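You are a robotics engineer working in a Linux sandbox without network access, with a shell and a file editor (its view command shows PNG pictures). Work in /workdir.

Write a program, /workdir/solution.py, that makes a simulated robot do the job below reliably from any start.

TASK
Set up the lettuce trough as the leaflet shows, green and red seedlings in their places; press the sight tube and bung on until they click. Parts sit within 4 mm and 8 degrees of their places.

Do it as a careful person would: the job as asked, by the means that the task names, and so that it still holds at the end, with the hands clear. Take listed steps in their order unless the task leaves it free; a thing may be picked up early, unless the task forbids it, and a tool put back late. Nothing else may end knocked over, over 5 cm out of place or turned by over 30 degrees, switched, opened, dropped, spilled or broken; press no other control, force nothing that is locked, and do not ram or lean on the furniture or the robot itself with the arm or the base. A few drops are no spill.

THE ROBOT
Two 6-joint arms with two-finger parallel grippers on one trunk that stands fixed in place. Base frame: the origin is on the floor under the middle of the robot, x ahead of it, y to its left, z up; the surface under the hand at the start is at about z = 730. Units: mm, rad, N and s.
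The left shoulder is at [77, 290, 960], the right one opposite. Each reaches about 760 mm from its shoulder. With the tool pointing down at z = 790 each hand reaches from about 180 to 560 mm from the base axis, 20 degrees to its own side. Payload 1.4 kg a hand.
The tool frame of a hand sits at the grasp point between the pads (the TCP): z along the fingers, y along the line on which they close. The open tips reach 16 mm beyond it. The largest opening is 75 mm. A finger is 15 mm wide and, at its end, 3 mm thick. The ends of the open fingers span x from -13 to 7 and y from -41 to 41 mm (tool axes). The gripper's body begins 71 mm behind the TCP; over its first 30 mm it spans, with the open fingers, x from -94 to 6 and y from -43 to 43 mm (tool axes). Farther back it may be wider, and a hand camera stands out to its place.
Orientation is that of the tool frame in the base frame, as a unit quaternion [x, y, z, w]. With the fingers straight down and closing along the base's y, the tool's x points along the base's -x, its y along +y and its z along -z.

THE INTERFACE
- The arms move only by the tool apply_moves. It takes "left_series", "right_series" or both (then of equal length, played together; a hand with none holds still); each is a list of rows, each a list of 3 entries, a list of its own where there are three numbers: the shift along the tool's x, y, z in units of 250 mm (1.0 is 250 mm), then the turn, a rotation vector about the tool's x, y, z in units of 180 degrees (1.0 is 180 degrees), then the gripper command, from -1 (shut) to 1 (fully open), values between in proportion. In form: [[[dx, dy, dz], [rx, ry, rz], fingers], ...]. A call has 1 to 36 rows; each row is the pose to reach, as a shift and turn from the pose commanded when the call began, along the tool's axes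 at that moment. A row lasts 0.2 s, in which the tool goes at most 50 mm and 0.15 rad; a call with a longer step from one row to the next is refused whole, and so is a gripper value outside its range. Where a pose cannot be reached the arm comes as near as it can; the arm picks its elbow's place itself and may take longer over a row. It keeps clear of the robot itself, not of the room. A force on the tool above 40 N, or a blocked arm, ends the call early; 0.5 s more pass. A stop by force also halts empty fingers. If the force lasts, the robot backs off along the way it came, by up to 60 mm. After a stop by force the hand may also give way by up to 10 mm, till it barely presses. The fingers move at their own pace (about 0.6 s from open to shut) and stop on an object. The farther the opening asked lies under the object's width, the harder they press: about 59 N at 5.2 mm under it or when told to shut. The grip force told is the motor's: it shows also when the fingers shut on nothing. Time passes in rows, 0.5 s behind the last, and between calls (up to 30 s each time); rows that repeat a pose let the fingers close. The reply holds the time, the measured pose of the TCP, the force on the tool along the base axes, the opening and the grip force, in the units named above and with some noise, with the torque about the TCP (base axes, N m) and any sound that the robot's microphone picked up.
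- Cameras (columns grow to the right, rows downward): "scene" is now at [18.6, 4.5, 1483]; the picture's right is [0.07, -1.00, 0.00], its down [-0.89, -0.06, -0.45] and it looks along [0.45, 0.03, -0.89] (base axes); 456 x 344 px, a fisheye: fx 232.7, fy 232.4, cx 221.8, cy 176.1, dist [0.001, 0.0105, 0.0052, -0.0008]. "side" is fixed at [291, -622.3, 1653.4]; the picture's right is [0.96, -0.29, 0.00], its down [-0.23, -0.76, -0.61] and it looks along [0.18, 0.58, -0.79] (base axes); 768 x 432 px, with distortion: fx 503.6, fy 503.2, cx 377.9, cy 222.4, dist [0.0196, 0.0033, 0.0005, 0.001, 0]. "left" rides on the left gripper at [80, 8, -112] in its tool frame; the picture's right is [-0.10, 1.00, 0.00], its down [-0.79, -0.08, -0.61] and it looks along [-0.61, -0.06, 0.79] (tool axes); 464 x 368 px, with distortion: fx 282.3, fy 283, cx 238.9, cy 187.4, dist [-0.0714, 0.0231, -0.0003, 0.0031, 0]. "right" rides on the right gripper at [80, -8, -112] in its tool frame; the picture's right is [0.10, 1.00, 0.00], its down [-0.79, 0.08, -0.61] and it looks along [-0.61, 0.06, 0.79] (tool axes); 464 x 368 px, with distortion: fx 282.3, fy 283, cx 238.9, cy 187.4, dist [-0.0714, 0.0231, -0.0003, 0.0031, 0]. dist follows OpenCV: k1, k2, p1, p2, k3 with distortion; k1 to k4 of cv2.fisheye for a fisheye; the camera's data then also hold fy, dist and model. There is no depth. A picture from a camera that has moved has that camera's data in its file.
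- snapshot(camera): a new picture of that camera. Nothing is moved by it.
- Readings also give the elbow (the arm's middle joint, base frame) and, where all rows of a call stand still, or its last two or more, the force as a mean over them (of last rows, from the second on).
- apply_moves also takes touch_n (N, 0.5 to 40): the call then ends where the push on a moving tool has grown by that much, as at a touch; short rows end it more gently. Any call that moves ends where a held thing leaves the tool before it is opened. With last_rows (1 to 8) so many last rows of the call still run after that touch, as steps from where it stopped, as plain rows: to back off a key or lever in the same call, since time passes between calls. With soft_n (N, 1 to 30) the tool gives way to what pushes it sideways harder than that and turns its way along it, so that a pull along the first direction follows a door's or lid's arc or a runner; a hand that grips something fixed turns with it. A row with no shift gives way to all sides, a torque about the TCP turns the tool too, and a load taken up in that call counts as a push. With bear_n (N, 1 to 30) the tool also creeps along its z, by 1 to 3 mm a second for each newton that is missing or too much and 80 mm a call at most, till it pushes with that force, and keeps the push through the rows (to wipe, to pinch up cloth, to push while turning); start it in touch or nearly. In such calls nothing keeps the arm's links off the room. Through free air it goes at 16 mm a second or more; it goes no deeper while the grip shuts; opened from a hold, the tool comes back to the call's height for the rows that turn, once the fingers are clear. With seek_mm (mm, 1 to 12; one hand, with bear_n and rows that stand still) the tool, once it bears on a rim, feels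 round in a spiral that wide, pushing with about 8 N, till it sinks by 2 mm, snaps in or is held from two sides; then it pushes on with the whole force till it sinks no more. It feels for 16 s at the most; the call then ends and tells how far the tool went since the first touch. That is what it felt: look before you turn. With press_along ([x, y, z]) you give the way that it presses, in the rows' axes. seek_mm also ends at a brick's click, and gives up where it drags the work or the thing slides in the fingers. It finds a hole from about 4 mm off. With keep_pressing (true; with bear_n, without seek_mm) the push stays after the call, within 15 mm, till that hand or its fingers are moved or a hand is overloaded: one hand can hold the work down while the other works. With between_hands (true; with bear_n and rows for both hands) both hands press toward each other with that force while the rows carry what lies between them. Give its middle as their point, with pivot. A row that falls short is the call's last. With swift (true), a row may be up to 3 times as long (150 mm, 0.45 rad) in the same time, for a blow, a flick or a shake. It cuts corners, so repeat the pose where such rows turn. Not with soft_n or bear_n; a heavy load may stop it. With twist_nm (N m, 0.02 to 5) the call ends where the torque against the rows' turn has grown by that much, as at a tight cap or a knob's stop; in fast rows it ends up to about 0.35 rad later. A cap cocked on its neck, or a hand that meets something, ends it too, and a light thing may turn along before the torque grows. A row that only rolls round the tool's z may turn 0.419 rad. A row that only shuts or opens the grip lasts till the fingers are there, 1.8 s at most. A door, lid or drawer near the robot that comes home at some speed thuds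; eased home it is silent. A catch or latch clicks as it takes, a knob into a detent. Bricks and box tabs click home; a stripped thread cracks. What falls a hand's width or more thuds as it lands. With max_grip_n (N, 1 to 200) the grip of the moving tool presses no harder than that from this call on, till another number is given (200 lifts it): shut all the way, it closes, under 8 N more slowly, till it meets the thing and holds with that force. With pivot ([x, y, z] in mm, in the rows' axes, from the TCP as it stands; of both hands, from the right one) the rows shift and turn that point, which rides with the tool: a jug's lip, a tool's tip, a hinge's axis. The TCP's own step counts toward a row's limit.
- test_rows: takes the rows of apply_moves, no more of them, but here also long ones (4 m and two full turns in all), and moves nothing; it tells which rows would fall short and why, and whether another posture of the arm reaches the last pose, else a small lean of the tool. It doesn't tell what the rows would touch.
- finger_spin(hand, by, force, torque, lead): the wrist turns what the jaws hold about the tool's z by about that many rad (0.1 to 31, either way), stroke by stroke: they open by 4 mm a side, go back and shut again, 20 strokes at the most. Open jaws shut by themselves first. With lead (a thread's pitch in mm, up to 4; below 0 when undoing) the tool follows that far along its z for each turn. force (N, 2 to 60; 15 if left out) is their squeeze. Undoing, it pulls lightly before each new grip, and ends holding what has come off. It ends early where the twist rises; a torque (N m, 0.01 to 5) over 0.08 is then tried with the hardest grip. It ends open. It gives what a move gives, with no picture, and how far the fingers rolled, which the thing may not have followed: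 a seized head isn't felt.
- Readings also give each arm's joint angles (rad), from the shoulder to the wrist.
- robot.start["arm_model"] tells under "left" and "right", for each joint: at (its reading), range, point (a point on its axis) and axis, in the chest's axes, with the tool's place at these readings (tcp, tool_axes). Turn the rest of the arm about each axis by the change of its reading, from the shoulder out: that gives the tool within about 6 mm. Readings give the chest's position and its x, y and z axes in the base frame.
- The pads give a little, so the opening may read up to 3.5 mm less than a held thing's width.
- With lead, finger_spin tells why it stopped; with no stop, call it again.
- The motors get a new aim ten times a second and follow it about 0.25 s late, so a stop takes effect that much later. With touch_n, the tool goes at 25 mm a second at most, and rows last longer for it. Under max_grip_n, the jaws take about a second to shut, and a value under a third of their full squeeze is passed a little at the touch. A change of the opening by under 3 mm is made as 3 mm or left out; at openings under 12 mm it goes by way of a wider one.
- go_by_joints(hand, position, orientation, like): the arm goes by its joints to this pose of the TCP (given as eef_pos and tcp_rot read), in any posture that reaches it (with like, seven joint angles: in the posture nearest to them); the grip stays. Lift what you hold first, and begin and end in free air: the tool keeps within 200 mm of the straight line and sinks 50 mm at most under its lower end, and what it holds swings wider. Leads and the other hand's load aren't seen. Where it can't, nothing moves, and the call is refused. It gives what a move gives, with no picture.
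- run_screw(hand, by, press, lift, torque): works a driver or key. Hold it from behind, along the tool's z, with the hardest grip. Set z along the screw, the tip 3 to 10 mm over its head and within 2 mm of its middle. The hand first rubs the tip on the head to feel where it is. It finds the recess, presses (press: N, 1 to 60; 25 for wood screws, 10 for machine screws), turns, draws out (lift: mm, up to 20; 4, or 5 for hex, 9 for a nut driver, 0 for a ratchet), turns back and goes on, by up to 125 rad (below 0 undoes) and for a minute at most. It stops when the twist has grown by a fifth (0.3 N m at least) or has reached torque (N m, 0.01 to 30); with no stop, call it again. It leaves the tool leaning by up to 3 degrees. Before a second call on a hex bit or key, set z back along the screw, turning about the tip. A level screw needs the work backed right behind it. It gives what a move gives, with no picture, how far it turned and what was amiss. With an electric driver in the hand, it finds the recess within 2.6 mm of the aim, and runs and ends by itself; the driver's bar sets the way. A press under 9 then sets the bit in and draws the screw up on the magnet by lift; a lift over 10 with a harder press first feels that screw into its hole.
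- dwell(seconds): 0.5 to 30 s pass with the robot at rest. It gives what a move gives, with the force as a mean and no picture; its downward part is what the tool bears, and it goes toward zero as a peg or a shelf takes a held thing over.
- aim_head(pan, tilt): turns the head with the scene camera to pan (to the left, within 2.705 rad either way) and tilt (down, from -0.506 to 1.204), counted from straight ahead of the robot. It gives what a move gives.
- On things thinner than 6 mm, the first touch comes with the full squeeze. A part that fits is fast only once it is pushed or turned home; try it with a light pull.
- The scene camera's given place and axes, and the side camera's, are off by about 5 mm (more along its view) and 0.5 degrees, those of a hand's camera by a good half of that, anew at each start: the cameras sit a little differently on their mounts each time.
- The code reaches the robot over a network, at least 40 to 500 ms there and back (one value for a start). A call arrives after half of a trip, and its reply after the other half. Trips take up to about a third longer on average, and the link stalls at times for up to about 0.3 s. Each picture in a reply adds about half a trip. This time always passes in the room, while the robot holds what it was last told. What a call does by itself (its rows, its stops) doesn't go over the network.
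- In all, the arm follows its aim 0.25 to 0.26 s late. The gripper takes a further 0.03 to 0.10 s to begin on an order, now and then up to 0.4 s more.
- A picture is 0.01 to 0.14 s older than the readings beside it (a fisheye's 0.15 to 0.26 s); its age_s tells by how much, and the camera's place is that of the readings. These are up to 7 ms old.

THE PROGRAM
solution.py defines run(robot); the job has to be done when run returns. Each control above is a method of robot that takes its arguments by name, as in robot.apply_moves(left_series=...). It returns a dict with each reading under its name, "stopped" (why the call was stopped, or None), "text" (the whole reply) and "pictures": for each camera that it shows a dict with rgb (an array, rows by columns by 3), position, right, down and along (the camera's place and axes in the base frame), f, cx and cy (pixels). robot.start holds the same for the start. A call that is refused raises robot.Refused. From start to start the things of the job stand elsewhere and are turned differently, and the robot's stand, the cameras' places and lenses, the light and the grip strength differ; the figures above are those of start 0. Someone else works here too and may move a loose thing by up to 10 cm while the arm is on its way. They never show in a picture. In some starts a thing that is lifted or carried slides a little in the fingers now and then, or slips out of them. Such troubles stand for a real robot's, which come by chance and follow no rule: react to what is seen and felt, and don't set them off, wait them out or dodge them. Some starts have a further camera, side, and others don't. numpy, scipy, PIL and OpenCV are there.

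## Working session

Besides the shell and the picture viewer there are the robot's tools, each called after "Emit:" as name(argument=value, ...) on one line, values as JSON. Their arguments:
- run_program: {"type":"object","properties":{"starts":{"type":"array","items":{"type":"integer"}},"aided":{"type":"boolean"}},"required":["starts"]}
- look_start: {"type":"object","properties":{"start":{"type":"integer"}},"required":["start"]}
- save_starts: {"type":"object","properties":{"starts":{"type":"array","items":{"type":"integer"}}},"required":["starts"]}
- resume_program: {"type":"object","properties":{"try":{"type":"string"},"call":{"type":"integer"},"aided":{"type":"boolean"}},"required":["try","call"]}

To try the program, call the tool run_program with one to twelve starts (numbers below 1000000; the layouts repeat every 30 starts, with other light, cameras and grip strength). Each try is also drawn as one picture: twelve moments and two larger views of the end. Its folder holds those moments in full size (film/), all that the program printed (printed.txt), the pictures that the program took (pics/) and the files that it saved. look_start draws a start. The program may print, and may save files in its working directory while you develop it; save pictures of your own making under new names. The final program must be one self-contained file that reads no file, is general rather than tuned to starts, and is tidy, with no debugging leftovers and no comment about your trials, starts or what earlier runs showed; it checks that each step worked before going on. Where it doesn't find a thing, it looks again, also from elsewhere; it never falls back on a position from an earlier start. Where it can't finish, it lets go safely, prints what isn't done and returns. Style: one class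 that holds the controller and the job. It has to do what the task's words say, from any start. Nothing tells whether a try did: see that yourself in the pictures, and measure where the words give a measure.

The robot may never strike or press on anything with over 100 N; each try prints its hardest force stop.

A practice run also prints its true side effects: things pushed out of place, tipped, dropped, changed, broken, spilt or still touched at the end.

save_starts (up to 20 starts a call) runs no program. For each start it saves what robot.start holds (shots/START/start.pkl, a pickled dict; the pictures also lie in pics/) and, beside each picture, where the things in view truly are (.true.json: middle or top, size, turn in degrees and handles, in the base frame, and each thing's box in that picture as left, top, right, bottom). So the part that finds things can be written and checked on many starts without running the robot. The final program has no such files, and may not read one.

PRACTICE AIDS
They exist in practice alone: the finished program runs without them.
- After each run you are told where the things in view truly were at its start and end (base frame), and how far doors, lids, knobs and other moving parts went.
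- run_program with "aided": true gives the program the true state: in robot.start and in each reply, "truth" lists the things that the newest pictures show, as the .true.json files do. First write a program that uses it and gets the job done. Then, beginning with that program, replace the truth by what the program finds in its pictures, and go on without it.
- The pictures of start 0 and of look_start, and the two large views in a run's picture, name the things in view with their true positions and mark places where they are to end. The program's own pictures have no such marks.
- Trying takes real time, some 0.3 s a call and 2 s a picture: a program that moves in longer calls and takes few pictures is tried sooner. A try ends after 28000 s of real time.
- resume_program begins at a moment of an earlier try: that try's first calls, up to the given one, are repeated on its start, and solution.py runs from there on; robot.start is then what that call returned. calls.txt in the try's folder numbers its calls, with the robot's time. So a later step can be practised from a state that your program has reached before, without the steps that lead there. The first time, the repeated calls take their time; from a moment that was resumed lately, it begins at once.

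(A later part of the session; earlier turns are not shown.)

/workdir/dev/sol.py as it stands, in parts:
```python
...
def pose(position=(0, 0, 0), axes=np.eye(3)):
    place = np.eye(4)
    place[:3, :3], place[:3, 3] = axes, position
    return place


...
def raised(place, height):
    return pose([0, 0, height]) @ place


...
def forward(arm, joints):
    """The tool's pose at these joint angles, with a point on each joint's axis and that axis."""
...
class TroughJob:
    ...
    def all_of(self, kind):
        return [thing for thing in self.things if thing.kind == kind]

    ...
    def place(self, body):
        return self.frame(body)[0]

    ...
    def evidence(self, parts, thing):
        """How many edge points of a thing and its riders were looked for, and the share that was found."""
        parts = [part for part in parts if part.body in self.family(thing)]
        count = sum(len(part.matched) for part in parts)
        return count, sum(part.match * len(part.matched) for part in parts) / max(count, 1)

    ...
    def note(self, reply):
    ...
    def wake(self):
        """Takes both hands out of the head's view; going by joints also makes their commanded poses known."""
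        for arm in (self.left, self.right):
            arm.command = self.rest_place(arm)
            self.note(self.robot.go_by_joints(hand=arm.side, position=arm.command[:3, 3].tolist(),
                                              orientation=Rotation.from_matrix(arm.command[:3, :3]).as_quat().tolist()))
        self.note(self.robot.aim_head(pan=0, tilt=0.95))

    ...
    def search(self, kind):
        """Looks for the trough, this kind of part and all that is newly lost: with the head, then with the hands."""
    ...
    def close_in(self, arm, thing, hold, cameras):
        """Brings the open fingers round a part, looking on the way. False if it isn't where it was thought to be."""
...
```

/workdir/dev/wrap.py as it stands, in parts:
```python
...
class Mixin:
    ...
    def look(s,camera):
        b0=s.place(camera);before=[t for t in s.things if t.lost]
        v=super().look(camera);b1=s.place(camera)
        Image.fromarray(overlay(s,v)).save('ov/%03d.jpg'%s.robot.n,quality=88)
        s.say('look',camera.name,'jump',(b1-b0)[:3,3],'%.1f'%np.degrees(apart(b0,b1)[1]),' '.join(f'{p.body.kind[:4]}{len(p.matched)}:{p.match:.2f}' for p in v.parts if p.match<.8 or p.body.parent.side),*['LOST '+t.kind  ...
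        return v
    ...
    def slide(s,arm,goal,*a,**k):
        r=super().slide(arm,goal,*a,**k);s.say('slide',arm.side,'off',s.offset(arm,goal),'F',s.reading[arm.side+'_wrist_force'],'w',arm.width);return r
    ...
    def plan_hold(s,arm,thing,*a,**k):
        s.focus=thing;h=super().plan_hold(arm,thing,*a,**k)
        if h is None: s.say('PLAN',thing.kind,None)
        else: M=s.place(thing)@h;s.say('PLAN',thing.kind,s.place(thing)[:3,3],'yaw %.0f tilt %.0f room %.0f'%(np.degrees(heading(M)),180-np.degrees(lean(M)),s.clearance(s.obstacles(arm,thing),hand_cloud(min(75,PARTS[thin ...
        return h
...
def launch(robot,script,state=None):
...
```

```bash
cd /workdir/dev; cat src/35_look.py src/40_move.py
```

```text
    def family(self, thing):
        """The thing and all that rides on it."""
        riders = [other for other in self.things if other.parent is thing and not other.lost]
        return [thing] + [member for rider in riders for member in self.family(rider)]

    def evidence(self, parts, thing):
        """How many edge points of a thing and its riders were looked for, and the share that was found."""
        parts = [part for part in parts if part.body in self.family(thing)]
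        count = sum(len(part.matched) for part in parts)
        return count, sum(part.match * len(part.matched) for part in parts) / max(count, 1)

    def refit(self, view, thing, needed):
        """Looks for a thing near where it should be; keeps the result only if that share of its outline fits."""
        saved = self.state.copy(), self.spread.copy()
        if thing.parent.side:
            self.loosen(thing, [3, 0.5, 3, 0.02, 0.15, 0.03], inverse(thing.base))
        elif thing.parent is self.table:
            self.loosen(thing, [6, 6, 0, 0, 0, 0.03 if thing.form.rims else 0])
        else:
            self.loosen(thing, [3, 3, 3, 0.02, 0.02, 0.02])
        parts = self.align(view, self.family(thing))
        count, match = self.evidence(parts, thing)
        if count < 8 or match < needed:
            self.state, self.spread = saved
            return False
        view.parts = [part for part in view.parts if part.body not in self.family(thing)] + parts
        return True

    def look(self, camera):
        """Takes a picture and corrects all estimates; a thing that it shows to be gone is marked as lost."""
        view, arm = self.take(camera), camera.parent
        bodies = self.known()
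        if arm and arm.width > 70:
            bodies += arm.fingers
        saved = self.state.copy(), self.spread.copy()
        view.parts = self.align(view, bodies)
        self.learn_light(view)
        doubtful = [part for part in view.parts if part.body.kind not in ("mat", "finger") and self.doubts(view, part.body)]
        if doubtful:
            self.state, self.spread = saved
            aside = [member for part in doubtful for member in self.family(part.body)]
            view.parts = [part for part in view.parts if part.body in aside]
            view.parts += self.align(view, [body for body in bodies if body not in aside])
        for part in doubtful:
            thing = part.body
            count, match = self.evidence(view.parts, thing)
            if not thing.seated and self.doubts(view, thing) and not self.refit(view, thing, max(match + 0.15, 0.6)):
                fits = np.nan_to_num(self.colour_match(view, thing.form, part.edges, self.place(thing))[0])
                if np.mean(part.matched | (fits > 0.4)) < 0.4 and match < 0.35 and count >= (60 if thing.form.rims else 20):
                    thing.lost, thing.sought = True, False
        for part in view.parts:
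            if part.body.kind == "seedling" and part.match > 0.7:
                self.read_leaves(view, part.body)
        return view

    def doubts(self, view, thing):
        count, match = self.evidence(view.parts, thing)
        return count >= 10 and match < 0.55

    def shown(self, view, thing):
        """Whether the picture shows the thing where it is thought to be."""
        count, match = self.evidence(view.parts, thing)
        return count >= 8 and match >= 0.55

    def leaf_colours(self, view, seedling):
        """How well each colour fits where a seedling's leaves should be; nothing if they are out of sight."""
        points = carry(self.place(seedling), lattice((-5, 0, 5), (-5, 0, 5), (56, 61, 66)))
        points = points[self.in_sight(view, points, self.screens(view), [seedling])]
        if len(points) < 12 or view.camera.mat_tone is None:
            return {}
        return {colour: likeness(self.tones(view, points), leaf).mean() for colour, leaf in LEAVES.items()}

    def read_leaves(self, view, seedling):
        for colour, fit in self.leaf_colours(view, seedling).items():
            seedling.votes[colour] += fit

    def is_free(self, kind, place):
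        """Whether a part could stand here, given where the others are."""
        for thing in self.things:
            if not thing.lost and thing is not self.mat:
                x, y, z = carry(inverse(self.place(thing)), place[:3, 3])
                if thing.form.rims:
                    gap = np.hypot(max(abs(x) - 80, 0), max(abs(y) - 150, 0))
                else:
                    gap = np.hypot(x, y) - PARTS[thing.kind].radius
                if abs(z) < 30 and gap < PARTS[kind].radius - 4:
                    return False
        return True

    def spot(self, view):
        """Searches a picture for everything that is lost."""
        for thing in (self.mat, self.trough, self.lid):
            if thing.lost and view.camera is self.head:
                z = self.place(self.table)[2, 3]
                starts = [pose(point, rot([0, 0, angle])) for point in lattice((330, 450, 570, 690), (-120, 0, 120), [z])
                          for angle in np.radians(np.arange(-30, 31, 3))]
                for score, place in self.sweep(view, thing.kind, starts, 60, 5)[:3]:
                    if thing.lost and score > 0.45:
                        self.adopt(view, thing, place)
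        if self.mat.lost or self.trough.lost:
            return
        self.learn_light(view)
        cells = lattice(range(320, 780, 40), range(-560, 580, 40), [self.place(self.table)[2, 3]])
        cells = cells[framed(view.picture, carry(inverse(self.place(view.camera)), cells + [0, 0, 20]), -10)]
        for kind in ("seedling", "cup", "bung", "float", "tube"):
            missing = [thing for thing in self.all_of(kind) if thing.lost]
            for score, place in self.sweep(view, kind, map(pose, cells), 21, 2) if missing else []:
                if missing and score > 0.5 and self.is_free(kind, place):
                    missing.sort(key=lambda thing: apart(self.place(thing), place)[0])
                    if self.adopt(view, missing[0], place):
                        missing.pop(0)

    def adopt(self, view, thing, place):
        """Takes a lost thing to stand at this place if its outline bears that out."""
        before = thing.parent, self.place(thing)
        self.assume(thing, self.table, raised(place, self.place(self.table)[2, 3] - place[2, 3]), [0] * 6)
        thing.lost, thing.votes = False, dict.fromkeys(LEAVES, 0.0)
        if not self.refit(view, thing, 0.7):
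            self.assume(thing, *before, [0] * 6)
            thing.lost = True
        elif thing.kind == "seedling":
            self.read_leaves(view, thing)
        return not thing.lost

    # ---- Moving

    def note(self, reply):
        self.reading = reply
        self.snapped |= any(line.startswith("heard") and ("snap" in line or "click" in line)
                            for line in reply["text"].splitlines())
        for arm in (self.left, self.right):
            axes = Rotation.from_quat(reply[arm.side + "_tcp_rot"]).as_matrix()
            rough = np.array(reply[arm.side + "_joint angles"])[JOINTS]
            arm.joints = backward(arm, pose(reply[arm.side + "_eef_pos"], axes), rough)[0]
            arm.width = reply[arm.side + "_gripper_width"]

    def send(self, arm, commands, **options):
        """Runs through commanded tool poses, one a row where the steps allow. False if the call was stopped."""
        poses = []
        for start, end in zip([arm.command] + commands, commands):
            distance, angle = apart(start, end)
            count = 1 + int(max(distance / 48, angle / 0.145))
            poses += [between(start, end, (k + 1) / count) for k in range(count)]
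        while poses:
            steps = [inverse(arm.command) @ place for place in poses[:36]]
            rows = [[(step[:3, 3] / 250).tolist(), (rotvec(step[:3, :3]) / np.pi).tolist(),
                     2 * arm.opening / WIDEST - 1] for step in steps]
            self.note(self.robot.apply_moves(**{arm.side + "_series": rows}, **options))
            if self.reading["stopped"]:
                arm.command = forward(arm, arm.joints)[0]
                return False
            arm.command, poses = poses[len(steps) - 1], poses[36:]
        return True

    def joints_for(self, arm, place, near):
        """The readings at which the hand truly is at this place, or None where it doesn't reach."""
        goal = inverse(self.foot(arm)) @ place @ inverse(nudge(self.state[arm.tool_errors]))
        true, miss = backward(arm, goal, near)
        joints = true - (self.joint_terms(arm, near, np.zeros(6)) * self.state[arm.joint_errors]).sum(0)
        joints = true - (self.joint_terms(arm, joints, np.zeros(6)) * self.state[arm.joint_errors]).sum(0)
        inside = (joints > arm.lowest + 0.05).all() and (joints < arm.highest - 0.05).all()
        return joints if miss < 0.5 and inside and joints[2] > STRAIGHTEST_ELBOW else None

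    def within_reach(self, arm, place, near):
        """This place, drawn toward the shoulder as far as it takes to reach it, and the joints for it."""
        inward = pose(4 * unit((arm.points[1] - place[:3, 3]) * [1, 1, 0]))
        for _ in range(40):
            joints = self.joints_for(arm, place, near)
            if joints is not None:
                return place, joints
            place = inward @ place
        raise RuntimeError(f"the {arm.side} hand can't reach {place[:3, 3].round()}")

    def follow(self, arm, path, push=None, **options):
        """Moves through joint readings. The commands lead by what friction takes, and ease off at the end.

        A push (N) is a force that the hand keeps up on the way; without one, the lags are learnt from the result.
        """
        anchor, lead, stroke, idle, commands = arm.joints, np.zeros(6), np.zeros(6), np.zeros(6), []
        middle, half = arm.lag.mean(0), (arm.lag[1] - arm.lag[0]) / 2
        force = np.array([0, 0, PARTS[arm.held.kind].weight if arm.held else 0]) + (0 if push is None else push)
        for joints in path:
            step = np.where(abs(joints - anchor) > 0.002, joints - anchor, 0)
            stroke = np.where((step != 0) & (step * lead <= 0), 0, stroke) + abs(step)
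            anchor, lead, idle = anchor + step, np.where(step != 0, np.sign(step), lead), np.where(step != 0, 0, idle + 1)
            tool, points, axes = forward(arm, joints)
            rest = joints + middle + np.cross(axes, carry(tool, FINGERTIP) - points) @ force / STIFFNESS
            commands.append(rest + lead * half)
        arm.way = np.where(lead == 0, arm.way, lead)
        if not self.send(arm, [forward(arm, joints)[0] for joints in commands + commands[-1:] * 2 + [rest]], **options):
            return False
        if push is None:
            clean, slots = (stroke > 0.9 * RUN_UP) & (idle < 2), ((lead > 0).astype(int), np.arange(6))
            arm.strokes[slots] += clean
            arm.lag[slots] += clean * np.clip(path[-1] - arm.joints, -0.015, 0.015) / np.minimum(arm.strokes[slots] + 3, 12)
        return True

    def settle(self, arm, goal):
        """Comes down on a place exactly: each joint that has to move ends on a stroke too long to stick in."""
        height = np.clip(self.place(arm)[2, 3] - goal[2, 3], 14, 70)
        above = self.within_reach(arm, raised(goal, height), arm.joints)[1]
        end = self.within_reach(arm, goal, arm.joints)[1]
        sinks, backlash = abs(end - above) > 0.004, self.state[arm.joint_errors[3]]
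        way = np.sign(np.where(sinks, end - above, end - arm.joints))
        right = ~sinks & (abs(end - arm.way * backlash - arm.joints) < 0.0012)
        end = np.where(right, arm.joints, end - way * backlash)
        start = np.where(right, end, end - way * np.maximum(abs(end - above), RUN_UP))
        path = [(arm.joints + start) / 2, start, start] + list(np.linspace(start, end, 3 + int(height / 14))[1:])
        return self.follow(arm, path)

    def slide(self, arm, goal, pace=12.0, push=None):
        """Moves the hand straight to a place, by pace (mm) a row."""
        start, path = self.place(arm), [arm.joints]
        count = 1 + int(apart(start, goal)[0] / pace)
        for k in range(count):
            path.append(self.within_reach(arm, between(start, goal, (k + 1) / count), path[-1])[1])
        way = np.where(abs(path[-1] - arm.joints) > 0.004, np.sign(path[-1] - arm.joints), arm.way)
        return self.follow(arm, [joints - way * self.state[arm.joint_errors[3]] for joints in path[1:]], push)

    def obstacles(self, arm, spared=None):
        return [(inverse(self.place(thing)), piece) for thing in self.things
                if not thing.lost and thing is not spared and thing.parent is not arm
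                for piece in thing.form.solids if not piece.hollow]

    def clearance(self, obstacles, balls, place):
        """The least gap between balls that ride with the hand and the table or the obstacles."""
        points = carry(place, balls[:, :3])
        gap = (points[:, 2] - balls[:, 3]).min() - self.place(self.table)[2, 3]
        for into, piece in obstacles:
            local = carry(into, points)
            near = np.linalg.norm(local - piece.centre, axis=1) - balls[:, 3] < piece.radius + 25
            if near.any():
                gaps = (local[near] @ piece.planes[:, :3].T + piece.planes[:, 3]).max(1) - balls[near, 3]
                gap = min(gap, gaps.min())
        return gap

    def travel(self, arm, goal):
        """Goes up, across at the lowest height that is clear of everything, and down to goal."""
        start, obstacles, balls = self.place(arm), self.obstacles(arm), hand_cloud(max(arm.opening, arm.width))
        balls[:, 3] = np.maximum(balls[:, 3], 0)
        if arm.held:
            foot = lattice(np.linspace(-82, 82, 15), np.linspace(-152, 152, 27), [0]) if arm.held is self.lid \
                else lathe((PARTS[arm.held.kind].radius, 0), (6, 0), corners=12)
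            balls = np.vstack([balls, np.c_[carry(inverse(start) @ self.place(arm.held), foot), np.zeros(len(foot))]])
        distance, angle = apart(start, goal)
        shares = (1 - np.cos(np.linspace(0, np.pi, 3 + int(max(distance / 26, angle / 0.08))))) / 2
        for level in min(start[2, 3], goal[2, 3]) + np.arange(0, 200, 10):
            ends = [raised(place, max(level - place[2, 3], 0)) for place in (start, goal)]
            if all(self.clearance(obstacles, balls, between(*ends, share)) > 15 for share in shares):
                break
        places = [between(start, ends[0], share) for share in np.linspace(0, 1, 2 + int(apart(start, ends[0])[0] / 22))[1:]]
        places += [between(*ends, share) for share in shares]
        places += [between(ends[1], goal, share) for share in np.linspace(0, 1, 2 + int(apart(ends[1], goal)[0] / 18))]
        path = [arm.joints]
        for place in places:
            path.append(self.within_reach(arm, place, path[-1])[1])
        return self.follow(arm, path[1:])

    def set_fingers(self, arm, opening, grip=200):
        arm.opening = opening
        return self.send(arm, [arm.command] * 2, max_grip_n=grip)

    def bearing(self, arm, point):
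        return np.arctan2(*(point[:2] - arm.points[0, :2])[::-1])

    def viewpoint(self, arm, point, distance, slope, yaw=None):
        """The place of the hand from which its camera sees a point just below the fingertips."""
        axes = hand_axes(self.bearing(arm, point) if yaw is None else yaw, 1.1 - slope)
        return pose(point - axes @ (arm.camera.base[:3, 3] + distance * np.array([-0.45, 0, 0.89])), axes)

    def rest_place(self, arm):
        return pose([260, arm.sign * 450, self.place(self.table)[2, 3] + 240], hand_axes(0, 0))

    def park(self, arm):
        if apart(self.place(arm), self.rest_place(arm))[0] > 60:
            self.travel(arm, self.rest_place(arm))

    def wake(self):
        """Takes both hands out of the head's view; going by joints also makes their commanded poses known."""
        for arm in (self.left, self.right):
            arm.command = self.rest_place(arm)
            self.note(self.robot.go_by_joints(hand=arm.side, position=arm.command[:3, 3].tolist(),
                                              orientation=Rotation.from_matrix(arm.command[:3, :3]).as_quat().tolist()))
        self.note(self.robot.aim_head(pan=0, tilt=0.95))
```

```bash
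cd /workdir/dev; cat src/50_job.py; cat /workdir/solution.py; cat wrap.py stub.py ed.py
```

```text
    # ---- Finding, taking and placing

    def search(self, kind):
        """Looks for the trough, this kind of part and all that is newly lost: with the head, then with the hands."""
        wanted = [thing for thing in self.things if thing.lost and (thing.kind in (kind, "trough") or not thing.sought)]
        if not wanted:
            return
        for arm in (self.left, self.right):
            self.park(arm)
        self.spot(self.look(self.head))
        for ahead, aside in ((30, 300), (130, 270), (-40, 400), (0, 120)):
            for arm in (self.left, self.right):
                if any(thing.lost for thing in wanted) and not self.trough.lost and not arm.held:
                    arm.opening = WIDEST
                    point = self.place(self.trough)[:3, 3] + [ahead, arm.sign * aside, 0]
                    self.travel(arm, self.viewpoint(arm, point, 340, 0.85))
                    self.spot(self.look(arm.camera))
                    if aside < 200:
                        self.park(arm)
        for thing in wanted:
            thing.sought = True

    def holds(self, arm, kind, place, tilt):
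        """Places of the hand that hold a part standing at this place, the most natural first."""
        point = carry(place, [0, 0, PARTS[kind].bite])
        yaws = [heading(place)] if kind == "lid" else self.bearing(arm, point) + TURNS
        return [pose(point - hand_axes(yaw, tilt) @ FINGERTIP, hand_axes(yaw, tilt)) for yaw in yaws]

    def roomiest(self, arm, places, opening, obstacles, lift):
        """Of the places that the hand reaches, also lifted, the one with most room and a bent elbow: (merit, place)."""
        best, balls = (-100, None), hand_cloud(opening)
        for rank, place in enumerate(places):
            merit = min(self.clearance(obstacles, balls, place), 14) - 0.6 * rank
            if merit > best[0]:
                joints = [self.joints_for(arm, raised(place, up), MID_POSTURE) for up in (0, lift)]
                if joints[0] is not None and joints[1] is not None:
                    merit -= 12 * max(EASY_ELBOW - joints[0][2], 0)
                    best = max(best, (merit, place), key=lambda pair: pair[0])
        return best

    def plan_hold(self, arm, thing, seat):
        """The place of the hand, in the part's frame, that suits both where it stands and its seat."""
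        part, obstacles, best = PARTS[thing.kind], self.obstacles(arm, thing), (-12, None)
        for tilt in np.radians(np.arange(20, 61, 3)):
            cost = 6 * tilt + 40 * max(tilt - 0.8, 0)
            merit, hold = self.roomiest(arm, self.holds(arm, thing.kind, self.place(thing), tilt),
                                        min(part.width + 24, WIDEST), obstacles, part.hover)
            if merit - cost > best[0]:
                merit = min(merit, self.roomiest(arm, self.holds(arm, thing.kind, seat, tilt),
                                                 part.width + 10, obstacles, 50)[0])
                if merit - cost > best[0]:
                    best = merit - cost, inverse(self.place(thing)) @ hold
        return best[1]

    def offset(self, arm, goal):
        """How far the hand is from goal: ahead, sideways and up."""
        return rot([0, 0, -heading(goal)]) @ (self.place(arm)[:3, 3] - goal[:3, 3])

    def close_in(self, arm, thing, hold, cameras):
        """Brings the open fingers round a part, looking on the way. False if it isn't where it was thought to be."""
        part, planned = PARTS[thing.kind], self.place(thing)
        narrow = arm.opening - part.width < 16
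        self.travel(arm, raised(planned @ hold, part.hover))
        for ease in np.arange(0, 2, 0.2):
            views = [self.look(camera) for camera in cameras]
            if not any(self.shown(view, thing) for view in views) or apart(planned, self.place(thing))[0] > 15:
                thing.lost, thing.sought = thing.lost or apart(planned, self.place(thing))[0] < 15, False
                self.spot(views[-1])
                return False
            goal = self.place(thing) @ hold
            ahead, aside, up = self.offset(arm, goal)
            if max(abs(ahead) - 3, abs(aside) - 3.5, abs(up) - part.play) < ease:
                return True
            if not narrow:
                self.settle(arm, goal)
            elif up < 12 or up > 35 and abs(aside) < 1.2 + ease / 2:
                self.slide(arm, goal)
            else:
                self.settle(arm, raised(goal, part.hover))
        return False

    def fetch(self, arm, thing, hold, cameras, colour):
        """Takes a part and lifts it a little. False if it isn't in the hand after that."""
        part = PARTS[thing.kind]
        opening = arm.opening = min(part.width + 24, WIDEST)
        if not self.close_in(arm, thing, hold, cameras) or colour not in (None, self.colour_of(thing)):
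            return False
        self.set_fingers(arm, 0, part.grip)
        if not -6 < arm.width - part.width < 4:
            self.set_fingers(arm, opening)
            return False
        hand, place = self.place(arm), self.place(thing)
        aside = (inverse(hand) @ place @ [0, 0, part.bite, 1])[1]
        place = pose(-aside * hand[:3, 1]) @ place
        self.assume(thing, arm, place, [1.2, 0.5, 1.2, 0.012, 0.03, 0.012], inverse(place) @ hand)
        arm.held = thing
        self.slide(arm, raised(hand, 30), 8, np.zeros(3) if thing is self.lid else None)
        return self.still_held(arm, cameras)

    def still_held(self, arm, cameras):
        thing = arm.held
        for camera in cameras:
            self.look(camera)
        if arm.width > max(PARTS[thing.kind].width - 6, 2) and not thing.lost:
            return True
        self.assume(thing, self.table, self.place(thing), [0] * 6)
        thing.lost, thing.sought, arm.held = True, False, None
        return False

    def hand_for(self, arm, seat, yaw=None):
        """The place of the hand that puts what it holds on seat; a round part is turned so that the hand has that yaw."""
        hold = inverse(self.place(arm.held)) @ self.place(arm)
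        return seat @ pose(axes=rot([0, 0, 0 if yaw is None else yaw - heading(seat @ hold)])) @ hold

    def choose_yaw(self, arm, place):
        yaws = self.bearing(arm, place[:3, 3]) + TURNS
        places = [self.hand_for(arm, place, yaw) for yaw in yaws]
        best = self.roomiest(arm, places, arm.width + 10, self.obstacles(arm), 40)[1]
        return heading(places[0] if best is None else best)

    def seat_place(self, seat, height=0.0):
        return self.place(seat.parent) @ pose(seat.spot + [0, 0, height])

    def misfit(self, thing, seat):
        """How far a part's foot is beside and above its seat, and how much it leans."""
        there = inverse(self.seat_place(seat)) @ self.place(thing)
        return np.hypot(*there[:2, 3]), there[2, 3], lean(there)

    def rub_in(self, arm, seat, yaw):
        """Spirals the held part in on its seat under a light push, so that it drops in where it fits."""
        height, path = self.misfit(arm.held, seat)[1] - 1, [arm.joints]
        for share in np.linspace(0, 1, 33):
            reach, angle = 5.5 * min(0.5 + 8 * share, 1.1 * (1 - share)), 8 * np.pi * share
            place = self.seat_place(seat, height) @ pose([reach * np.cos(angle), reach * np.sin(angle), 0])
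            path.append(self.within_reach(arm, self.hand_for(arm, place, yaw), path[-1])[1])
        self.follow(arm, path[1:], np.array([0, 0, -2.0]))

    def lower(self, arm, seat, yaw, cameras):
        """Lines the held part up and lowers it into its opening. False if it doesn't get in, or fell."""
        part, last, tries = PARTS[seat.kind], None, 0
        for _ in range(14):
            if not self.still_held(arm, cameras) or self.trough.lost:
                return False
            beside, above, _ = self.misfit(arm.held, seat)
            # A part that is let go above its seat is held so that the fingertips stay clear of the opening.
            bite = carry(inverse(self.place(arm.held)) @ self.place(arm), FINGERTIP)[2]
            release = part.release and part.release + part.bite - bite
            if beside < 5 and -5 < above - release < part.drop:
                return True
            inside = beside < 5 and above < part.entry - 3.5
            if last == "down" and not (inside and part.release) and above < part.entry + 4:
                last = "rub"
                self.rub_in(arm, seat, yaw)
            elif inside and (last, seat.kind) != ("rub", "lid") or last in (None, "over") and \
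                    beside < part.tolerance + 0.3 * tries and above < part.entry + 16:
                last, tries = "down", 0
                self.slide(arm, self.hand_for(arm, self.seat_place(seat, release), yaw), 7, np.zeros(3))
            else:
                last, tries = "over", tries + 1
                self.settle(arm, self.hand_for(arm, self.seat_place(seat, part.entry + 7), yaw))
        return False

    def press_home(self, arm):
        """Pushes the held part straight down, harder and harder, till it clicks."""
        joints, force, self.snapped = arm.joints, 0, False
        tool, points, axes = forward(arm, joints)
        give = np.cross(axes, carry(tool, FINGERTIP) - points) @ [0, 0, -1] / STIFFNESS
        for forces in PRESSES:
            force = forces[-1] * self.send(arm, [forward(arm, joints + give * force)[0] for force in forces])
            if self.snapped or not force:
                break
        if force:
            self.send(arm, [forward(arm, joints + give * force)[0] for force in np.linspace(force, 0, 6)[1:]])
        return self.snapped

    def let_go(self, arm, parent, place, sigmas):
        """Opens the fingers and lifts the hand clear; the part is then expected at this place, riding on parent."""
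        thing, part, arm.held = arm.held, PARTS[arm.held.kind], None
        self.set_fingers(arm, min(arm.width + 14, WIDEST), part.grip)
        self.assume(thing, parent, place, sigmas)
        self.slide(arm, raised(self.place(arm), part.height - part.bite + 18))
        arm.opening = min(part.width + 30, WIDEST)

    def put_back(self, arm, place, cameras):
        """Stands the held part on the table where it came from."""
        yaw = None if arm.held is self.lid else self.choose_yaw(arm, place)
        self.travel(arm, self.hand_for(arm, raised(place, 25), yaw))
        if self.still_held(arm, cameras):
            self.slide(arm, self.hand_for(arm, raised(place, -3), yaw), 7, np.zeros(3))
            self.let_go(arm, self.table, place, [3, 3, 0, 0, 0, 0.02])

    # ---- The job

    def colour_of(self, thing):
        return max(thing.votes, key=thing.votes.get)

    def choose_part(self, seat):
        """A loose part for this seat, with an arm and a hold for it; the parts nearest to the robot come first."""
        loose = [thing for thing in self.all_of(seat.kind) if not thing.lost and not thing.seated]
        loose.sort(key=lambda thing: (seat.colour not in (None, self.colour_of(thing)),
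                                      self.misfit(thing, seat)[0] > 30, np.hypot(*self.place(thing)[:2, 3])))
        for thing in loose:
            for arm in [self.left, self.right] if self.place(thing)[1, 3] > -100 else [self.right, self.left]:
                hold = self.plan_hold(arm, thing, self.seat_place(seat, PARTS[seat.kind].release))
                if hold is not None:
                    return thing, arm, hold
        return None, None, None

    def sits_well(self, thing, seat, cameras):
        """Looks whether a part that was let go is in its seat. Of a planted seedling only the leaves show."""
        if seat.colour:
            thing.form = self.shapes["planted"]
        views = [self.look(camera) for camera in cameras]
        if seat.colour:
            return self.leaf_colours(views[0], thing).get(seat.colour, 1) > 0.15
        beside, above, tilt = self.misfit(thing, seat)
        return not thing.lost and max(beside, abs(above)) < 5 and tilt < 0.13

    def install(self, seat):
        """One attempt at a step of the leaflet."""
        thing, arm, hold = self.choose_part(seat)
        if thing is None:
            return
        part, other, cameras = PARTS[seat.kind], self.left if arm is self.right else self.right, [arm.camera]
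        if thing is self.lid:
            other.opening, cameras = WIDEST, [other.camera, arm.camera]
            corner = carry(self.place(self.trough), [20, other.sign * 110, 70])
            self.travel(other, self.viewpoint(other, corner, 280, 0.6, -0.7 * other.sign))
        else:
            self.park(other)
        origin = self.place(thing)
        if not self.fetch(arm, thing, hold, cameras, seat.colour):
            return
        for _ in range(3):
            if self.trough.lost:
                self.search("trough")
            yaw = None if thing is self.lid else self.choose_yaw(arm, self.seat_place(seat, part.release))
            self.travel(arm, self.hand_for(arm, self.seat_place(seat, max(part.entry + 12, 30)), yaw))
            if self.lower(arm, seat, yaw, cameras) and (seat.kind not in ("bung", "tube") or self.press_home(arm)):
                sigmas = [0.7, 0.7, 1, 0.004, 0.004, 0.004] if thing is self.lid else [1, 1, 1, 0.02, 0.02, 0]
                self.let_go(arm, seat.parent, self.seat_place(seat), sigmas)
                if self.sits_well(thing, seat, cameras):
                    seat.thing, thing.seated = thing, True
                elif seat.colour:
                    thing.form, thing.lost, thing.sought = self.shapes["seedling"], True, False
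            if not arm.held:
                return
        self.put_back(arm, origin, cameras)

    def run(self):
        self.wake()
        for seat in self.seats:
            for _ in range(5):
                if seat.thing is None:
                    self.search(seat.kind)
                    self.install(seat)
            if seat.thing is None:
                print("not done:", seat.kind)
                break
        for arm in (self.left, self.right):
            self.park(arm)
import sys
sys.path.insert(0,'/workdir/dev')
from wrap import *
def script(j):
    j.wake();j.search('seedling')
    arm=j.right
    def rows(ws,lim=200,**k):
        t=j.reading['time']
        j.note(j.robot.apply_moves(right_series=[[[0,0,0],[0,0,0],2*w/75-1] for w in ws],max_grip_n=lim,**k))
        if j.reading['stopped']: arm.command=forward(arm,arm.joints)[0]
        return '%.1f/%.1f%s(%.1f)'%(arm.width,j.reading['right_grasp_force'],'S' if j.reading['stopped'] else '',j.reading['time']-t)
    S=[(56,29.1),(38,29.1),(56,28.6),(38,28.6),(56,28.1),(38,28.1)]
    k0=int(abs(j.robot.start['left_eef_pos'][0])*10)%6
    ths=sorted(j.all_of('seedling'),key=lambda t:np.hypot(*j.place(t)[:2,3]))
    for n,th in enumerate(ths):
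        hold=j.plan_hold(arm,th,j.place(th));arm.opening=56
        if not j.close_in(arm,th,hold,[arm.camera]): continue
        a,b=S[(n+k0)%6];out=[]
        for c in range(20):
            out.append(rows([a,a]).split('/')[0]+'>'+rows([b,b]))
            if j.reading['right_grasp_force']<2.5: break
        rows([56,56]);arm.opening=56
        v=j.look(arm.camera)
        print('GRIP',a,b,'match %.2f'%j.evidence(v.parts,th)[1],*out)
        j.slide(arm,raised(j.place(arm),70))
def run(robot): launch(robot,script)
"""development wrapper: logging, overlays, truth comparison"""
import sys,time,pickle,os,traceback
import sol
from sol import *
from PIL import Image
np.set_printoptions(precision=1,suppress=True,linewidth=200)
NAMES={'lettuce trough':'trough','level float':'float','trough lid':'lid','net cup':'cup','sight tube':'tube','filler bung':'bung'}
class Spy:
    def __init__(s,robot,log): s._r=robot;s._log=log;s.start=robot.start;s.Refused=robot.Refused;s.n=0;s.truth=None
    def __getattr__(s,name):
        f=getattr(s._r,name)
        def g(**kw):
            r=f(**kw);s.n+=1;s._log.append((name,kw,r))
            if 'truth' in r: s.truth=r['truth']
            if name!='snapshot':
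                t=[l for l in r['text'].split('\n') if not l.startswith(('left','right','chest','head','time','stops so','truth'))]
                if t: print('   #',s.n,'TEXT',t)
            return r
        return g
def overlay(j,v,sc=1.5):
    im=cv2.resize(v.picture['rgb'],None,fx=sc,fy=sc,interpolation=cv2.INTER_CUBIC)
    for p in getattr(v,'parts',[]):
        px,n=j.draw(v,j.place(p.body),p.edges)
        for u,m in zip(px,p.matched):
            if np.abs(u).max()<2000: cv2.circle(im,tuple((((u+.5)*sc-.5)*16).astype(int)),13,(255,255,0) if m else (255,0,255),-1,cv2.LINE_AA,4)
    return im if v.camera.name=='scene' else im[::-1,::-1]
class Mixin:
    quiet=False
    def setup(s):
        os.makedirs('ov',exist_ok=True);s.t0=time.time()
    def say(s,*a): print('#%d t%.0f'%(s.robot.n,s.reading['time']),*a)
    def look(s,camera):
        b0=s.place(camera);before=[t for t in s.things if t.lost]
        v=super().look(camera);b1=s.place(camera)
        Image.fromarray(overlay(s,v)).save('ov/%03d.jpg'%s.robot.n,quality=88)
        s.say('look',camera.name,'jump',(b1-b0)[:3,3],'%.1f'%np.degrees(apart(b0,b1)[1]),' '.join(f'{p.body.kind[:4]}{len(p.matched)}:{p.match:.2f}' for p in v.parts if p.match<.8 or p.body.parent.side),*['LOST '+t.kind for t in s.things if t.lost and all(t is not b for b in before)],s.compare(v))
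        return v
    def compare(s,v):
        T=s.robot.truth
        if not T: return ''
        T=T['things'] if isinstance(T,dict) else T
        tr=[t for t in T if t['name']=='lettuce trough']
        if tr: s.ref=pose(np.array(tr[0]['centre'])-[0,0,34],rot([0,0,np.radians(tr[0]['yaw']+90)]))
        if not hasattr(s,'ref') or s.trough.lost: return ''
        out=''
        for th in s.things:
            if th.parent is s.table and th is not getattr(s,'focus',None) or th.lost or th.parent is not s.table and not th.parent.side and th is not getattr(s,'focus',None): continue
            c=carry(inverse(s.place(s.trough))@s.place(th),[0,0,{'cup':22.5}.get(th.kind,PARTS[th.kind].height/2)])
            m=[(carry(inverse(s.ref),t['centre']),t) for t in T if NAMES.get(t['name'],'seedling' if 'seedling' in t['name'] else '')==th.kind]
            if m:
                b,t=min(m,key=lambda a:np.linalg.norm(a[0]-c));out+=f' | {th.kind} true {b} tilt {t["tilt"]} err {c-b} lean {np.degrees(lean(s.place(th))):.1f}'
        return out
    def adopt(s,view,thing,place):
        r=super().adopt(view,thing,place);s.say('adopt',thing.kind,place[:3,3],r);return r
    def settle(s,arm,goal,*a,**k):
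        r=super().settle(arm,goal,*a,**k);s.say('settle',arm.side,'off',s.offset(arm,goal),'ang %.1f'%np.degrees(apart(s.place(arm),goal)[1]),'lag',(arm.lag*1000).round().astype(int).tolist());return r
    def slide(s,arm,goal,*a,**k):
        r=super().slide(arm,goal,*a,**k);s.say('slide',arm.side,'off',s.offset(arm,goal),'F',s.reading[arm.side+'_wrist_force'],'w',arm.width);return r
    def travel(s,arm,goal,*a,**k):
        r=super().travel(arm,goal,*a,**k);s.say('travel',arm.side,goal[:3,3],'off',s.offset(arm,goal),'w',arm.width);return r
    def set_fingers(s,arm,*a,**k):
        r=super().set_fingers(arm,*a,**k);s.say('fingers',a,'w',arm.width,'f',s.reading[arm.side+'_grasp_force']);return r
    def plan_hold(s,arm,thing,*a,**k):
        s.focus=thing;h=super().plan_hold(arm,thing,*a,**k)
        if h is None: s.say('PLAN',thing.kind,None)
        else: M=s.place(thing)@h;s.say('PLAN',thing.kind,s.place(thing)[:3,3],'yaw %.0f tilt %.0f room %.0f'%(np.degrees(heading(M)),180-np.degrees(lean(M)),s.clearance(s.obstacles(arm,thing),hand_cloud(min(75,PARTS[thing.kind].width+24)),M)),'real %.0f'%(time.time()-s.t0))
        return h
    def misfit(s,thing,seat):
        r=super().misfit(thing,seat)
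        if getattr(s,'mute',0): return r
        there=inverse(s.seat_place(seat))@s.place(thing);s.say('misfit',thing.kind,there[:3,3],'lean %.1f'%np.degrees(r[2]),'yaw %.1f'%np.degrees(heading(there)) if thing.kind=='lid' else '');return r
    def leaf_colours(s,view,t):
        r=super().leaf_colours(view,t)
        if t.form is s.shapes['planted']: s.say('leaves',{k:round(float(v),2) for k,v in r.items()})
        return r
    def choose_part(s,seat):
        s.mute=True;r=super().choose_part(seat);s.mute=False;return r
    def rub_in(s,*a):
        s.mute=True;super().rub_in(*a);s.mute=False;s.say('rubbed')
    def install(s,seat):
        k=[i for i,x in enumerate(s.seats) if x is seat][0];s.say('==== STEP',k,seat.kind,seat.colour,seat.spot);mark(s,'s%02d_%03d'%(k,s.robot.n))
        super().install(seat);s.say('==== END',k,'OK' if seat.thing else 'FAILED')
    def store(s,name='state.pkl'):
        d={k:v for k,v in vars(s).items() if k!='robot'};pickle.dump(d,open(name,'wb'))
class Job(Mixin,TroughJob): pass
def launch(robot,script,state=None):
    log=[];spy=Spy(robot,log);real=sys.stdout;sys.stdout=open('trace.txt','w',buffering=1)
    if state:
        j=Job.__new__(Job);vars(j).update(pickle.load(open(state,'rb')));j.robot=spy;spy.n=j.calls
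    else: j=Job(spy)
    j.setup()
    try: script(j)
    except Exception: traceback.print_exc(file=sys.stdout)
    pickle.dump(dict(start=dict(robot.start),log=log),open('log.pkl','wb'))
    sys.stdout=real
    print(*[l[:150] for l in open('trace.txt') if 'not done' in l or 'Error' in l or 'SUM' in l][-8:],'real %.0f sim %.0f calls %d'%(time.time()-j.t0,j.reading['time'],spy.n))
def mark(j,name):
    j.calls=j.robot.n;j.store(name+'.pkl');print('MARK',name,'call',j.calls)
import sys
sys.path.insert(0,'/workdir/dev')
from wrap import *
def run(robot): launch(robot,lambda j:j.run())
import glob
def sub(a,b,count=1):
    fs=[f for f in glob.glob('/workdir/dev/src/*.py') if a in open(f).read()]
    assert len(fs)==1,(len(fs),a[:80])
    s=open(fs[0]).read();assert count is None or s.count(a)==count,(s.count(a),a[:80])
    open(fs[0],'w').write(s.replace(a,b))
def method(name,text):
    """replace a whole method (or add after the marker)"""
    import re
    for f in glob.glob('/workdir/dev/src/*.py'):
        s=open(f).read();m=re.search(r'^    def %s\(.*?(?=^    def |^    # ----|^def |\Z)'%name,s,re.S|re.M)
        if m: open(f,'w').write(s[:m.start()]+(text.strip('\n')+'\n\n' if text else '')+s[m.end():]);return
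    raise KeyError(name)
def build():
    src=''.join(open(f).read() for f in sorted(glob.glob('/workdir/dev/src/*.py')))
    open('/workdir/dev/sol.py','w').write(src);compile(src,'sol','exec')
```

```bash
cd /workdir; cat > solution.py <<'E'
import sys
sys.path.insert(0,'/workdir/dev')
from wrap import *
def script(j):
    j.wake();j.search('seedling')
    arm=j.right;rng=np.random.default_rng(int(abs(j.robot.start['left_eef_pos'][0])*10))
    def rows(ws,lim=200,dy=0,**k):
        j.note(j.robot.apply_moves(right_series=[[[0,dy/250*(i>0),0],[0,0,0],2*w/75-1] for i,w in enumerate(ws)],max_grip_n=lim,**k))
        arm.command=arm.command@pose([0,dy,0])
        if j.reading['stopped']: arm.command=forward(arm,arm.joints)[0]
        return '%.1f/%.1f%s'%(arm.width,j.reading['right_grasp_force'],'S' if j.reading['stopped'] else '')
    ths=sorted(j.all_of('seedling'),key=lambda t:np.hypot(*j.place(t)[:2,3]))
    for n,th in enumerate(ths):
        hold=j.plan_hold(arm,th,j.place(th));arm.opening=56
        if not j.close_in(arm,th,hold,[arm.camera]): continue
        a,b=38,29.1;out=[];ws=[]
        for c in range(22):
            if c: rows([56,56],dy=3*(-1)**c)
            out.append(rows([a,a]).split('/')[0]+'>'+rows([b,b]));ws.append(arm.width)
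            if j.reading['right_grasp_force']<2.5: break
        rows([56,56]);arm.opening=56
        v=j.look(arm.camera)
        print('GRIP',a,b,'match %.2f'%j.evidence(v.parts,th)[1],*out)
        print('SUM',n,len(out),'min %.1f max %.1f'%(min(ws),max(ws)),'stops',sum('S' in o for o in out))
        j.slide(arm,raised(j.place(arm),70))
def run(robot): launch(robot,script)
E
```

```text
(no output)
```

Emit:
run_program(starts=[5,6,7,8], aided=true)

```text
start 5: the program ran to its end; ended at 386 s after 300 calls; force stops 0; side effects: trough plant broken; trough plant broken; trough plant broken; trough plant broken; picture: runs/034_start5/film.png
truly, at the start (base frame, mm): lettuce trough middle [477.0, 31.0, 773.0], turned -89.0 degrees; level float middle [637.0, -202.0, 783.0], turned -89.0 degrees; trough lid middle [651.0, 33.0, 755.0], turned -89.0 degrees; net cup middle [451.0, 266.0, 761.0], turned -89.0 degrees; green lettuce seedling middle [458.0, -279.0, 777.0], turned -89.0 degrees; net cup middle [450.0, 341.0, 761.0], turned -89.0 degrees; red lettuce seedling middle [457.0, -204.0, 777.0], turned -39.0 degrees; net cup middle [449.0, 416.0, 761.0], turned -89.0 degrees; green lettuce seedling middle [538.0, -278.0, 777.0], turned 11.0 degrees; net cup middle [531.0, 267.0, 761.0], turned -89.0 degrees; red lettuce seedling middle [458.0, -354.0, 777.0], turned 61.0 degrees; net cup middle [530.0, 342.0, 761.0], turned -89.0 degrees; green lettuce seedling middle [538.0, -353.0, 777.0], turned 111.0 degrees; net cup middle [529.0, 417.0, 761.0], turned -89.0 degrees; red lettuce seedling middle [537.0, -203.0, 777.0], turned 161.0 degrees; sight tube middle [638.0, -277.0, 762.0], turned -89.0 degrees
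truly, at the end (base frame, mm): lettuce trough middle [477.0, 31.0, 773.0], turned -89.0 degrees; level float middle [637.0, -202.0, 783.0], turned -89.0 degrees; trough lid middle [651.0, 33.0, 755.0], turned -89.0 degrees; net cup middle [451.0, 266.0, 761.0], turned -89.0 degrees; green lettuce seedling middle [458.0, -280.0, 777.0], turned -90.0 degrees; net cup middle [450.0, 341.0, 761.0], turned -89.0 degrees; red lettuce seedling middle [457.0, -205.0, 777.0], turned -39.0 degrees; net cup middle [449.0, 416.0, 761.0], turned -89.0 degrees; green lettuce seedling middle [539.0, -279.0, 777.0], turned 8.0 degrees; net cup middle [531.0, 267.0, 761.0], turned -89.0 degrees; red lettuce seedling middle [459.0, -355.0, 777.0], turned 62.0 degrees; net cup middle [530.0, 342.0, 761.0], turned -89.0 degrees; green lettuce seedling middle [539.0, -352.0, 777.0], turned 111.0 degrees; net cup middle [529.0, 417.0, 761.0], turned -89.0 degrees; red lettuce seedling middle [537.0, -203.0, 777.0], turned 160.0 degrees; sight tube middle [638.0, -277.0, 762.0], turned -89.0 degrees
SUM 0 4 min 28.8 max 30.0 stops 1
 SUM 1 11 min 29.2 max 30.2 stops 2
 SUM 2 22 min 28.8 max 30.2 stops 10
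 SUM 3 22 min 29.8 max 30.0 stops 0
 SUM 4 20 min 29.2 max 30.0 stops 1
 SUM 5 5 min 28.8 max 30.0 stops 1
 real 393 sim 386 calls 300

start 6: the program ran to its end; ended at 409 s after 279 calls; force stops 0; side effects: trough plant broken; trough plant broken; trough plant broken; picture: runs/034_start6/film.png
truly, at the start (base frame, mm): lettuce trough middle [480.0, 35.0, 773.0], turned -90.0 degrees; level float middle [637.0, -200.0, 783.0], turned -90.0 degrees; trough lid middle [654.0, 35.0, 755.0], turned -90.0 degrees; net cup middle [458.0, 270.0, 761.0], turned -90.0 degrees; green lettuce seedling middle [457.0, -275.0, 777.0], turned -90.0 degrees; net cup middle [458.0, 345.0, 761.0], turned -90.0 degrees; red lettuce seedling middle [457.0, -200.0, 777.0], turned -40.0 degrees; net cup middle [458.0, 420.0, 761.0], turned -90.0 degrees; green lettuce seedling middle [537.0, -275.0, 777.0], turned 10.0 degrees; net cup middle [538.0, 270.0, 761.0], turned -90.0 degrees; red lettuce seedling middle [457.0, -350.0, 777.0], turned 60.0 degrees; net cup middle [538.0, 345.0, 761.0], turned -90.0 degrees; green lettuce seedling middle [537.0, -350.0, 777.0], turned 110.0 degrees; net cup middle [538.0, 420.0, 761.0], turned -90.0 degrees; red lettuce seedling middle [537.0, -200.0, 777.0], turned 160.0 degrees; sight tube middle [637.0, -275.0, 762.0], turned -90.0 degrees
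truly, at the end (base frame, mm): lettuce trough middle [480.0, 35.0, 773.0], turned -90.0 degrees; level float middle [637.0, -200.0, 783.0], turned -90.0 degrees; trough lid middle [654.0, 35.0, 755.0], turned -90.0 degrees; net cup middle [458.0, 270.0, 761.0], turned -90.0 degrees; green lettuce seedling middle [457.0, -275.0, 777.0], turned -90.0 degrees; net cup middle [458.0, 345.0, 761.0], turned -90.0 degrees; red lettuce seedling middle [458.0, -201.0, 777.0], turned -40.0 degrees; net cup middle [458.0, 420.0, 761.0], turned -90.0 degrees; green lettuce seedling middle [538.0, -276.0, 777.0], turned 10.0 degrees; net cup middle [538.0, 270.0, 761.0], turned -90.0 degrees; red lettuce seedling middle [457.0, -351.0, 777.0], turned 61.0 degrees; net cup middle [538.0, 345.0, 761.0], turned -90.0 degrees; green lettuce seedling middle [537.0, -351.0, 777.0], turned 111.0 degrees; net cup middle [538.0, 420.0, 761.0], turned -90.0 degrees; red lettuce seedling middle [537.0, -200.0, 777.0], turned 160.0 degrees; sight tube middle [637.0, -275.0, 762.0], turned -90.0 degrees
SUM 0 22 min 30.0 max 30.1 stops 0
 SUM 1 4 min 29.2 max 30.1 stops 1
 SUM 2 5 min 29.2 max 29.4 stops 2
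 SUM 3 2 min 28.9 max 29.4 stops 1
 SUM 4 22 min 29.8 max 30.1 stops 0
 SUM 5 22 min 29.8 max 30.1 stops 0
 real 395 sim 409 calls 279

start 7: the program ran to its end; ended at 649 s after 444 calls; force stops 0; side effects: none; picture: runs/034_start7/film.png
truly, at the start (base frame, mm): lettuce trough middle [488.0, 30.0, 773.0], turned -90.0 degrees; level float middle [645.0, -205.0, 783.0], turned -90.0 degrees; trough lid middle [662.0, 30.0, 755.0], turned -90.0 degrees; net cup middle [465.0, 265.0, 761.0], turned -90.0 degrees; green lettuce seedling middle [465.0, -280.0, 777.0], turned -90.0 degrees; net cup middle [465.0, 340.0, 761.0], turned -90.0 degrees; red lettuce seedling middle [465.0, -205.0, 777.0], turned -40.0 degrees; net cup middle [465.0, 415.0, 761.0], turned -90.0 degrees; green lettuce seedling middle [545.0, -280.0, 777.0], turned 10.0 degrees; net cup middle [545.0, 265.0, 761.0], turned -90.0 degrees; red lettuce seedling middle [465.0, -355.0, 777.0], turned 60.0 degrees; net cup middle [545.0, 340.0, 761.0], turned -90.0 degrees; green lettuce seedling middle [545.0, -355.0, 777.0], turned 110.0 degrees; net cup middle [545.0, 415.0, 761.0], turned -90.0 degrees; red lettuce seedling middle [545.0, -205.0, 777.0], turned 160.0 degrees; sight tube middle [645.0, -280.0, 762.0], turned -90.0 degrees
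truly, at the end (base frame, mm): lettuce trough middle [488.0, 30.0, 773.0], turned -90.0 degrees; level float middle [645.0, -205.0, 783.0], turned -90.0 degrees; trough lid middle [662.0, 30.0, 755.0], turned -90.0 degrees; net cup middle [465.0, 265.0, 761.0], turned -90.0 degrees; green lettuce seedling middle [465.0, -280.0, 777.0], turned -90.0 degrees; net cup middle [465.0, 340.0, 761.0], turned -90.0 degrees; red lettuce seedling middle [466.0, -205.0, 777.0], turned -39.0 degrees; net cup middle [465.0, 415.0, 761.0], turned -90.0 degrees; green lettuce seedling middle [546.0, -280.0, 777.0], turned 6.0 degrees; net cup middle [545.0, 265.0, 761.0], turned -90.0 degrees; red lettuce seedling middle [466.0, -357.0, 777.0], turned 60.0 degrees; net cup middle [545.0, 340.0, 761.0], turned -90.0 degrees; green lettuce seedling middle [545.0, -356.0, 777.0], turned 110.0 degrees; net cup middle [545.0, 415.0, 761.0], turned -90.0 degrees; red lettuce seedling middle [544.0, -205.0, 777.0], turned 162.0 degrees; sight tube middle [645.0, -280.0, 762.0], turned -90.0 degrees
SUM 0 22 min 29.9 max 30.3 stops 0
 SUM 1 22 min 29.9 max 30.3 stops 0
 SUM 2 22 min 30.3 max 30.3 stops 0
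 SUM 3 22 min 29.9 max 30.1 stops 0
 SUM 4 22 min 29.9 max 30.3 stops 0
 SUM 5 22 min 30.1 max 30.3 stops 0
 real 597 sim 649 calls 444

start 8: the program ran to its end; ended at 272 s after 188 calls; force stops 0; side effects: trough plant broken; trough plant broken; trough plant broken; trough plant broken; trough plant broken; picture: runs/034_start8/film.png
truly, at the start (base frame, mm): lettuce trough middle [488.0, 30.0, 773.0], turned -90.0 degrees; level float middle [645.0, -205.0, 783.0], turned -90.0 degrees; trough lid middle [662.0, 30.0, 755.0], turned -90.0 degrees; net cup middle [465.0, 265.0, 761.0], turned -90.0 degrees; green lettuce seedling middle [465.0, -280.0, 777.0], turned -90.0 degrees; net cup middle [465.0, 340.0, 761.0], turned -90.0 degrees; red lettuce seedling middle [465.0, -205.0, 777.0], turned -40.0 degrees; net cup middle [465.0, 415.0, 761.0], turned -90.0 degrees; green lettuce seedling middle [545.0, -280.0, 777.0], turned 10.0 degrees; net cup middle [545.0, 265.0, 761.0], turned -90.0 degrees; red lettuce seedling middle [465.0, -355.0, 777.0], turned 60.0 degrees; net cup middle [545.0, 340.0, 761.0], turned -90.0 degrees; green lettuce seedling middle [545.0, -355.0, 777.0], turned 110.0 degrees; net cup middle [545.0, 415.0, 761.0], turned -90.0 degrees; red lettuce seedling middle [545.0, -205.0, 777.0], turned 160.0 degrees; sight tube middle [645.0, -280.0, 762.0], turned -90.0 degrees
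truly, at the end (base frame, mm): lettuce trough middle [488.0, 30.0, 773.0], turned -90.0 degrees; level float middle [645.0, -205.0, 783.0], turned -90.0 degrees; trough lid middle [662.0, 30.0, 755.0], turned -90.0 degrees; net cup middle [465.0, 265.0, 761.0], turned -90.0 degrees; green lettuce seedling middle [465.0, -280.0, 777.0], turned -91.0 degrees; net cup middle [465.0, 340.0, 761.0], turned -90.0 degrees; red lettuce seedling middle [465.0, -206.0, 777.0], turned -40.0 degrees; net cup middle [465.0, 415.0, 761.0], turned -90.0 degrees; green lettuce seedling middle [545.0, -281.0, 777.0], turned 9.0 degrees; net cup middle [545.0, 265.0, 761.0], turned -90.0 degrees; red lettuce seedling middle [465.0, -355.0, 777.0], turned 60.0 degrees; net cup middle [545.0, 340.0, 761.0], turned -90.0 degrees; green lettuce seedling middle [545.0, -356.0, 777.0], turned 109.0 degrees; net cup middle [545.0, 415.0, 761.0], turned -90.0 degrees; red lettuce seedling middle [545.0, -205.0, 777.0], turned 160.0 degrees; sight tube middle [645.0, -280.0, 762.0], turned -90.0 degrees
SUM 0 22 min 29.6 max 30.0 stops 0
 SUM 1 10 min 28.5 max 30.0 stops 1
 SUM 2 7 min 29.3 max 30.0 stops 3
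 SUM 3 1 min 29.3 max 29.3 stops 1
 SUM 4 2 min 28.9 max 29.3 stops 1
 SUM 5 6 min 22.4 max 30.0 stops 1
 real 269 sim 272 calls 188
```

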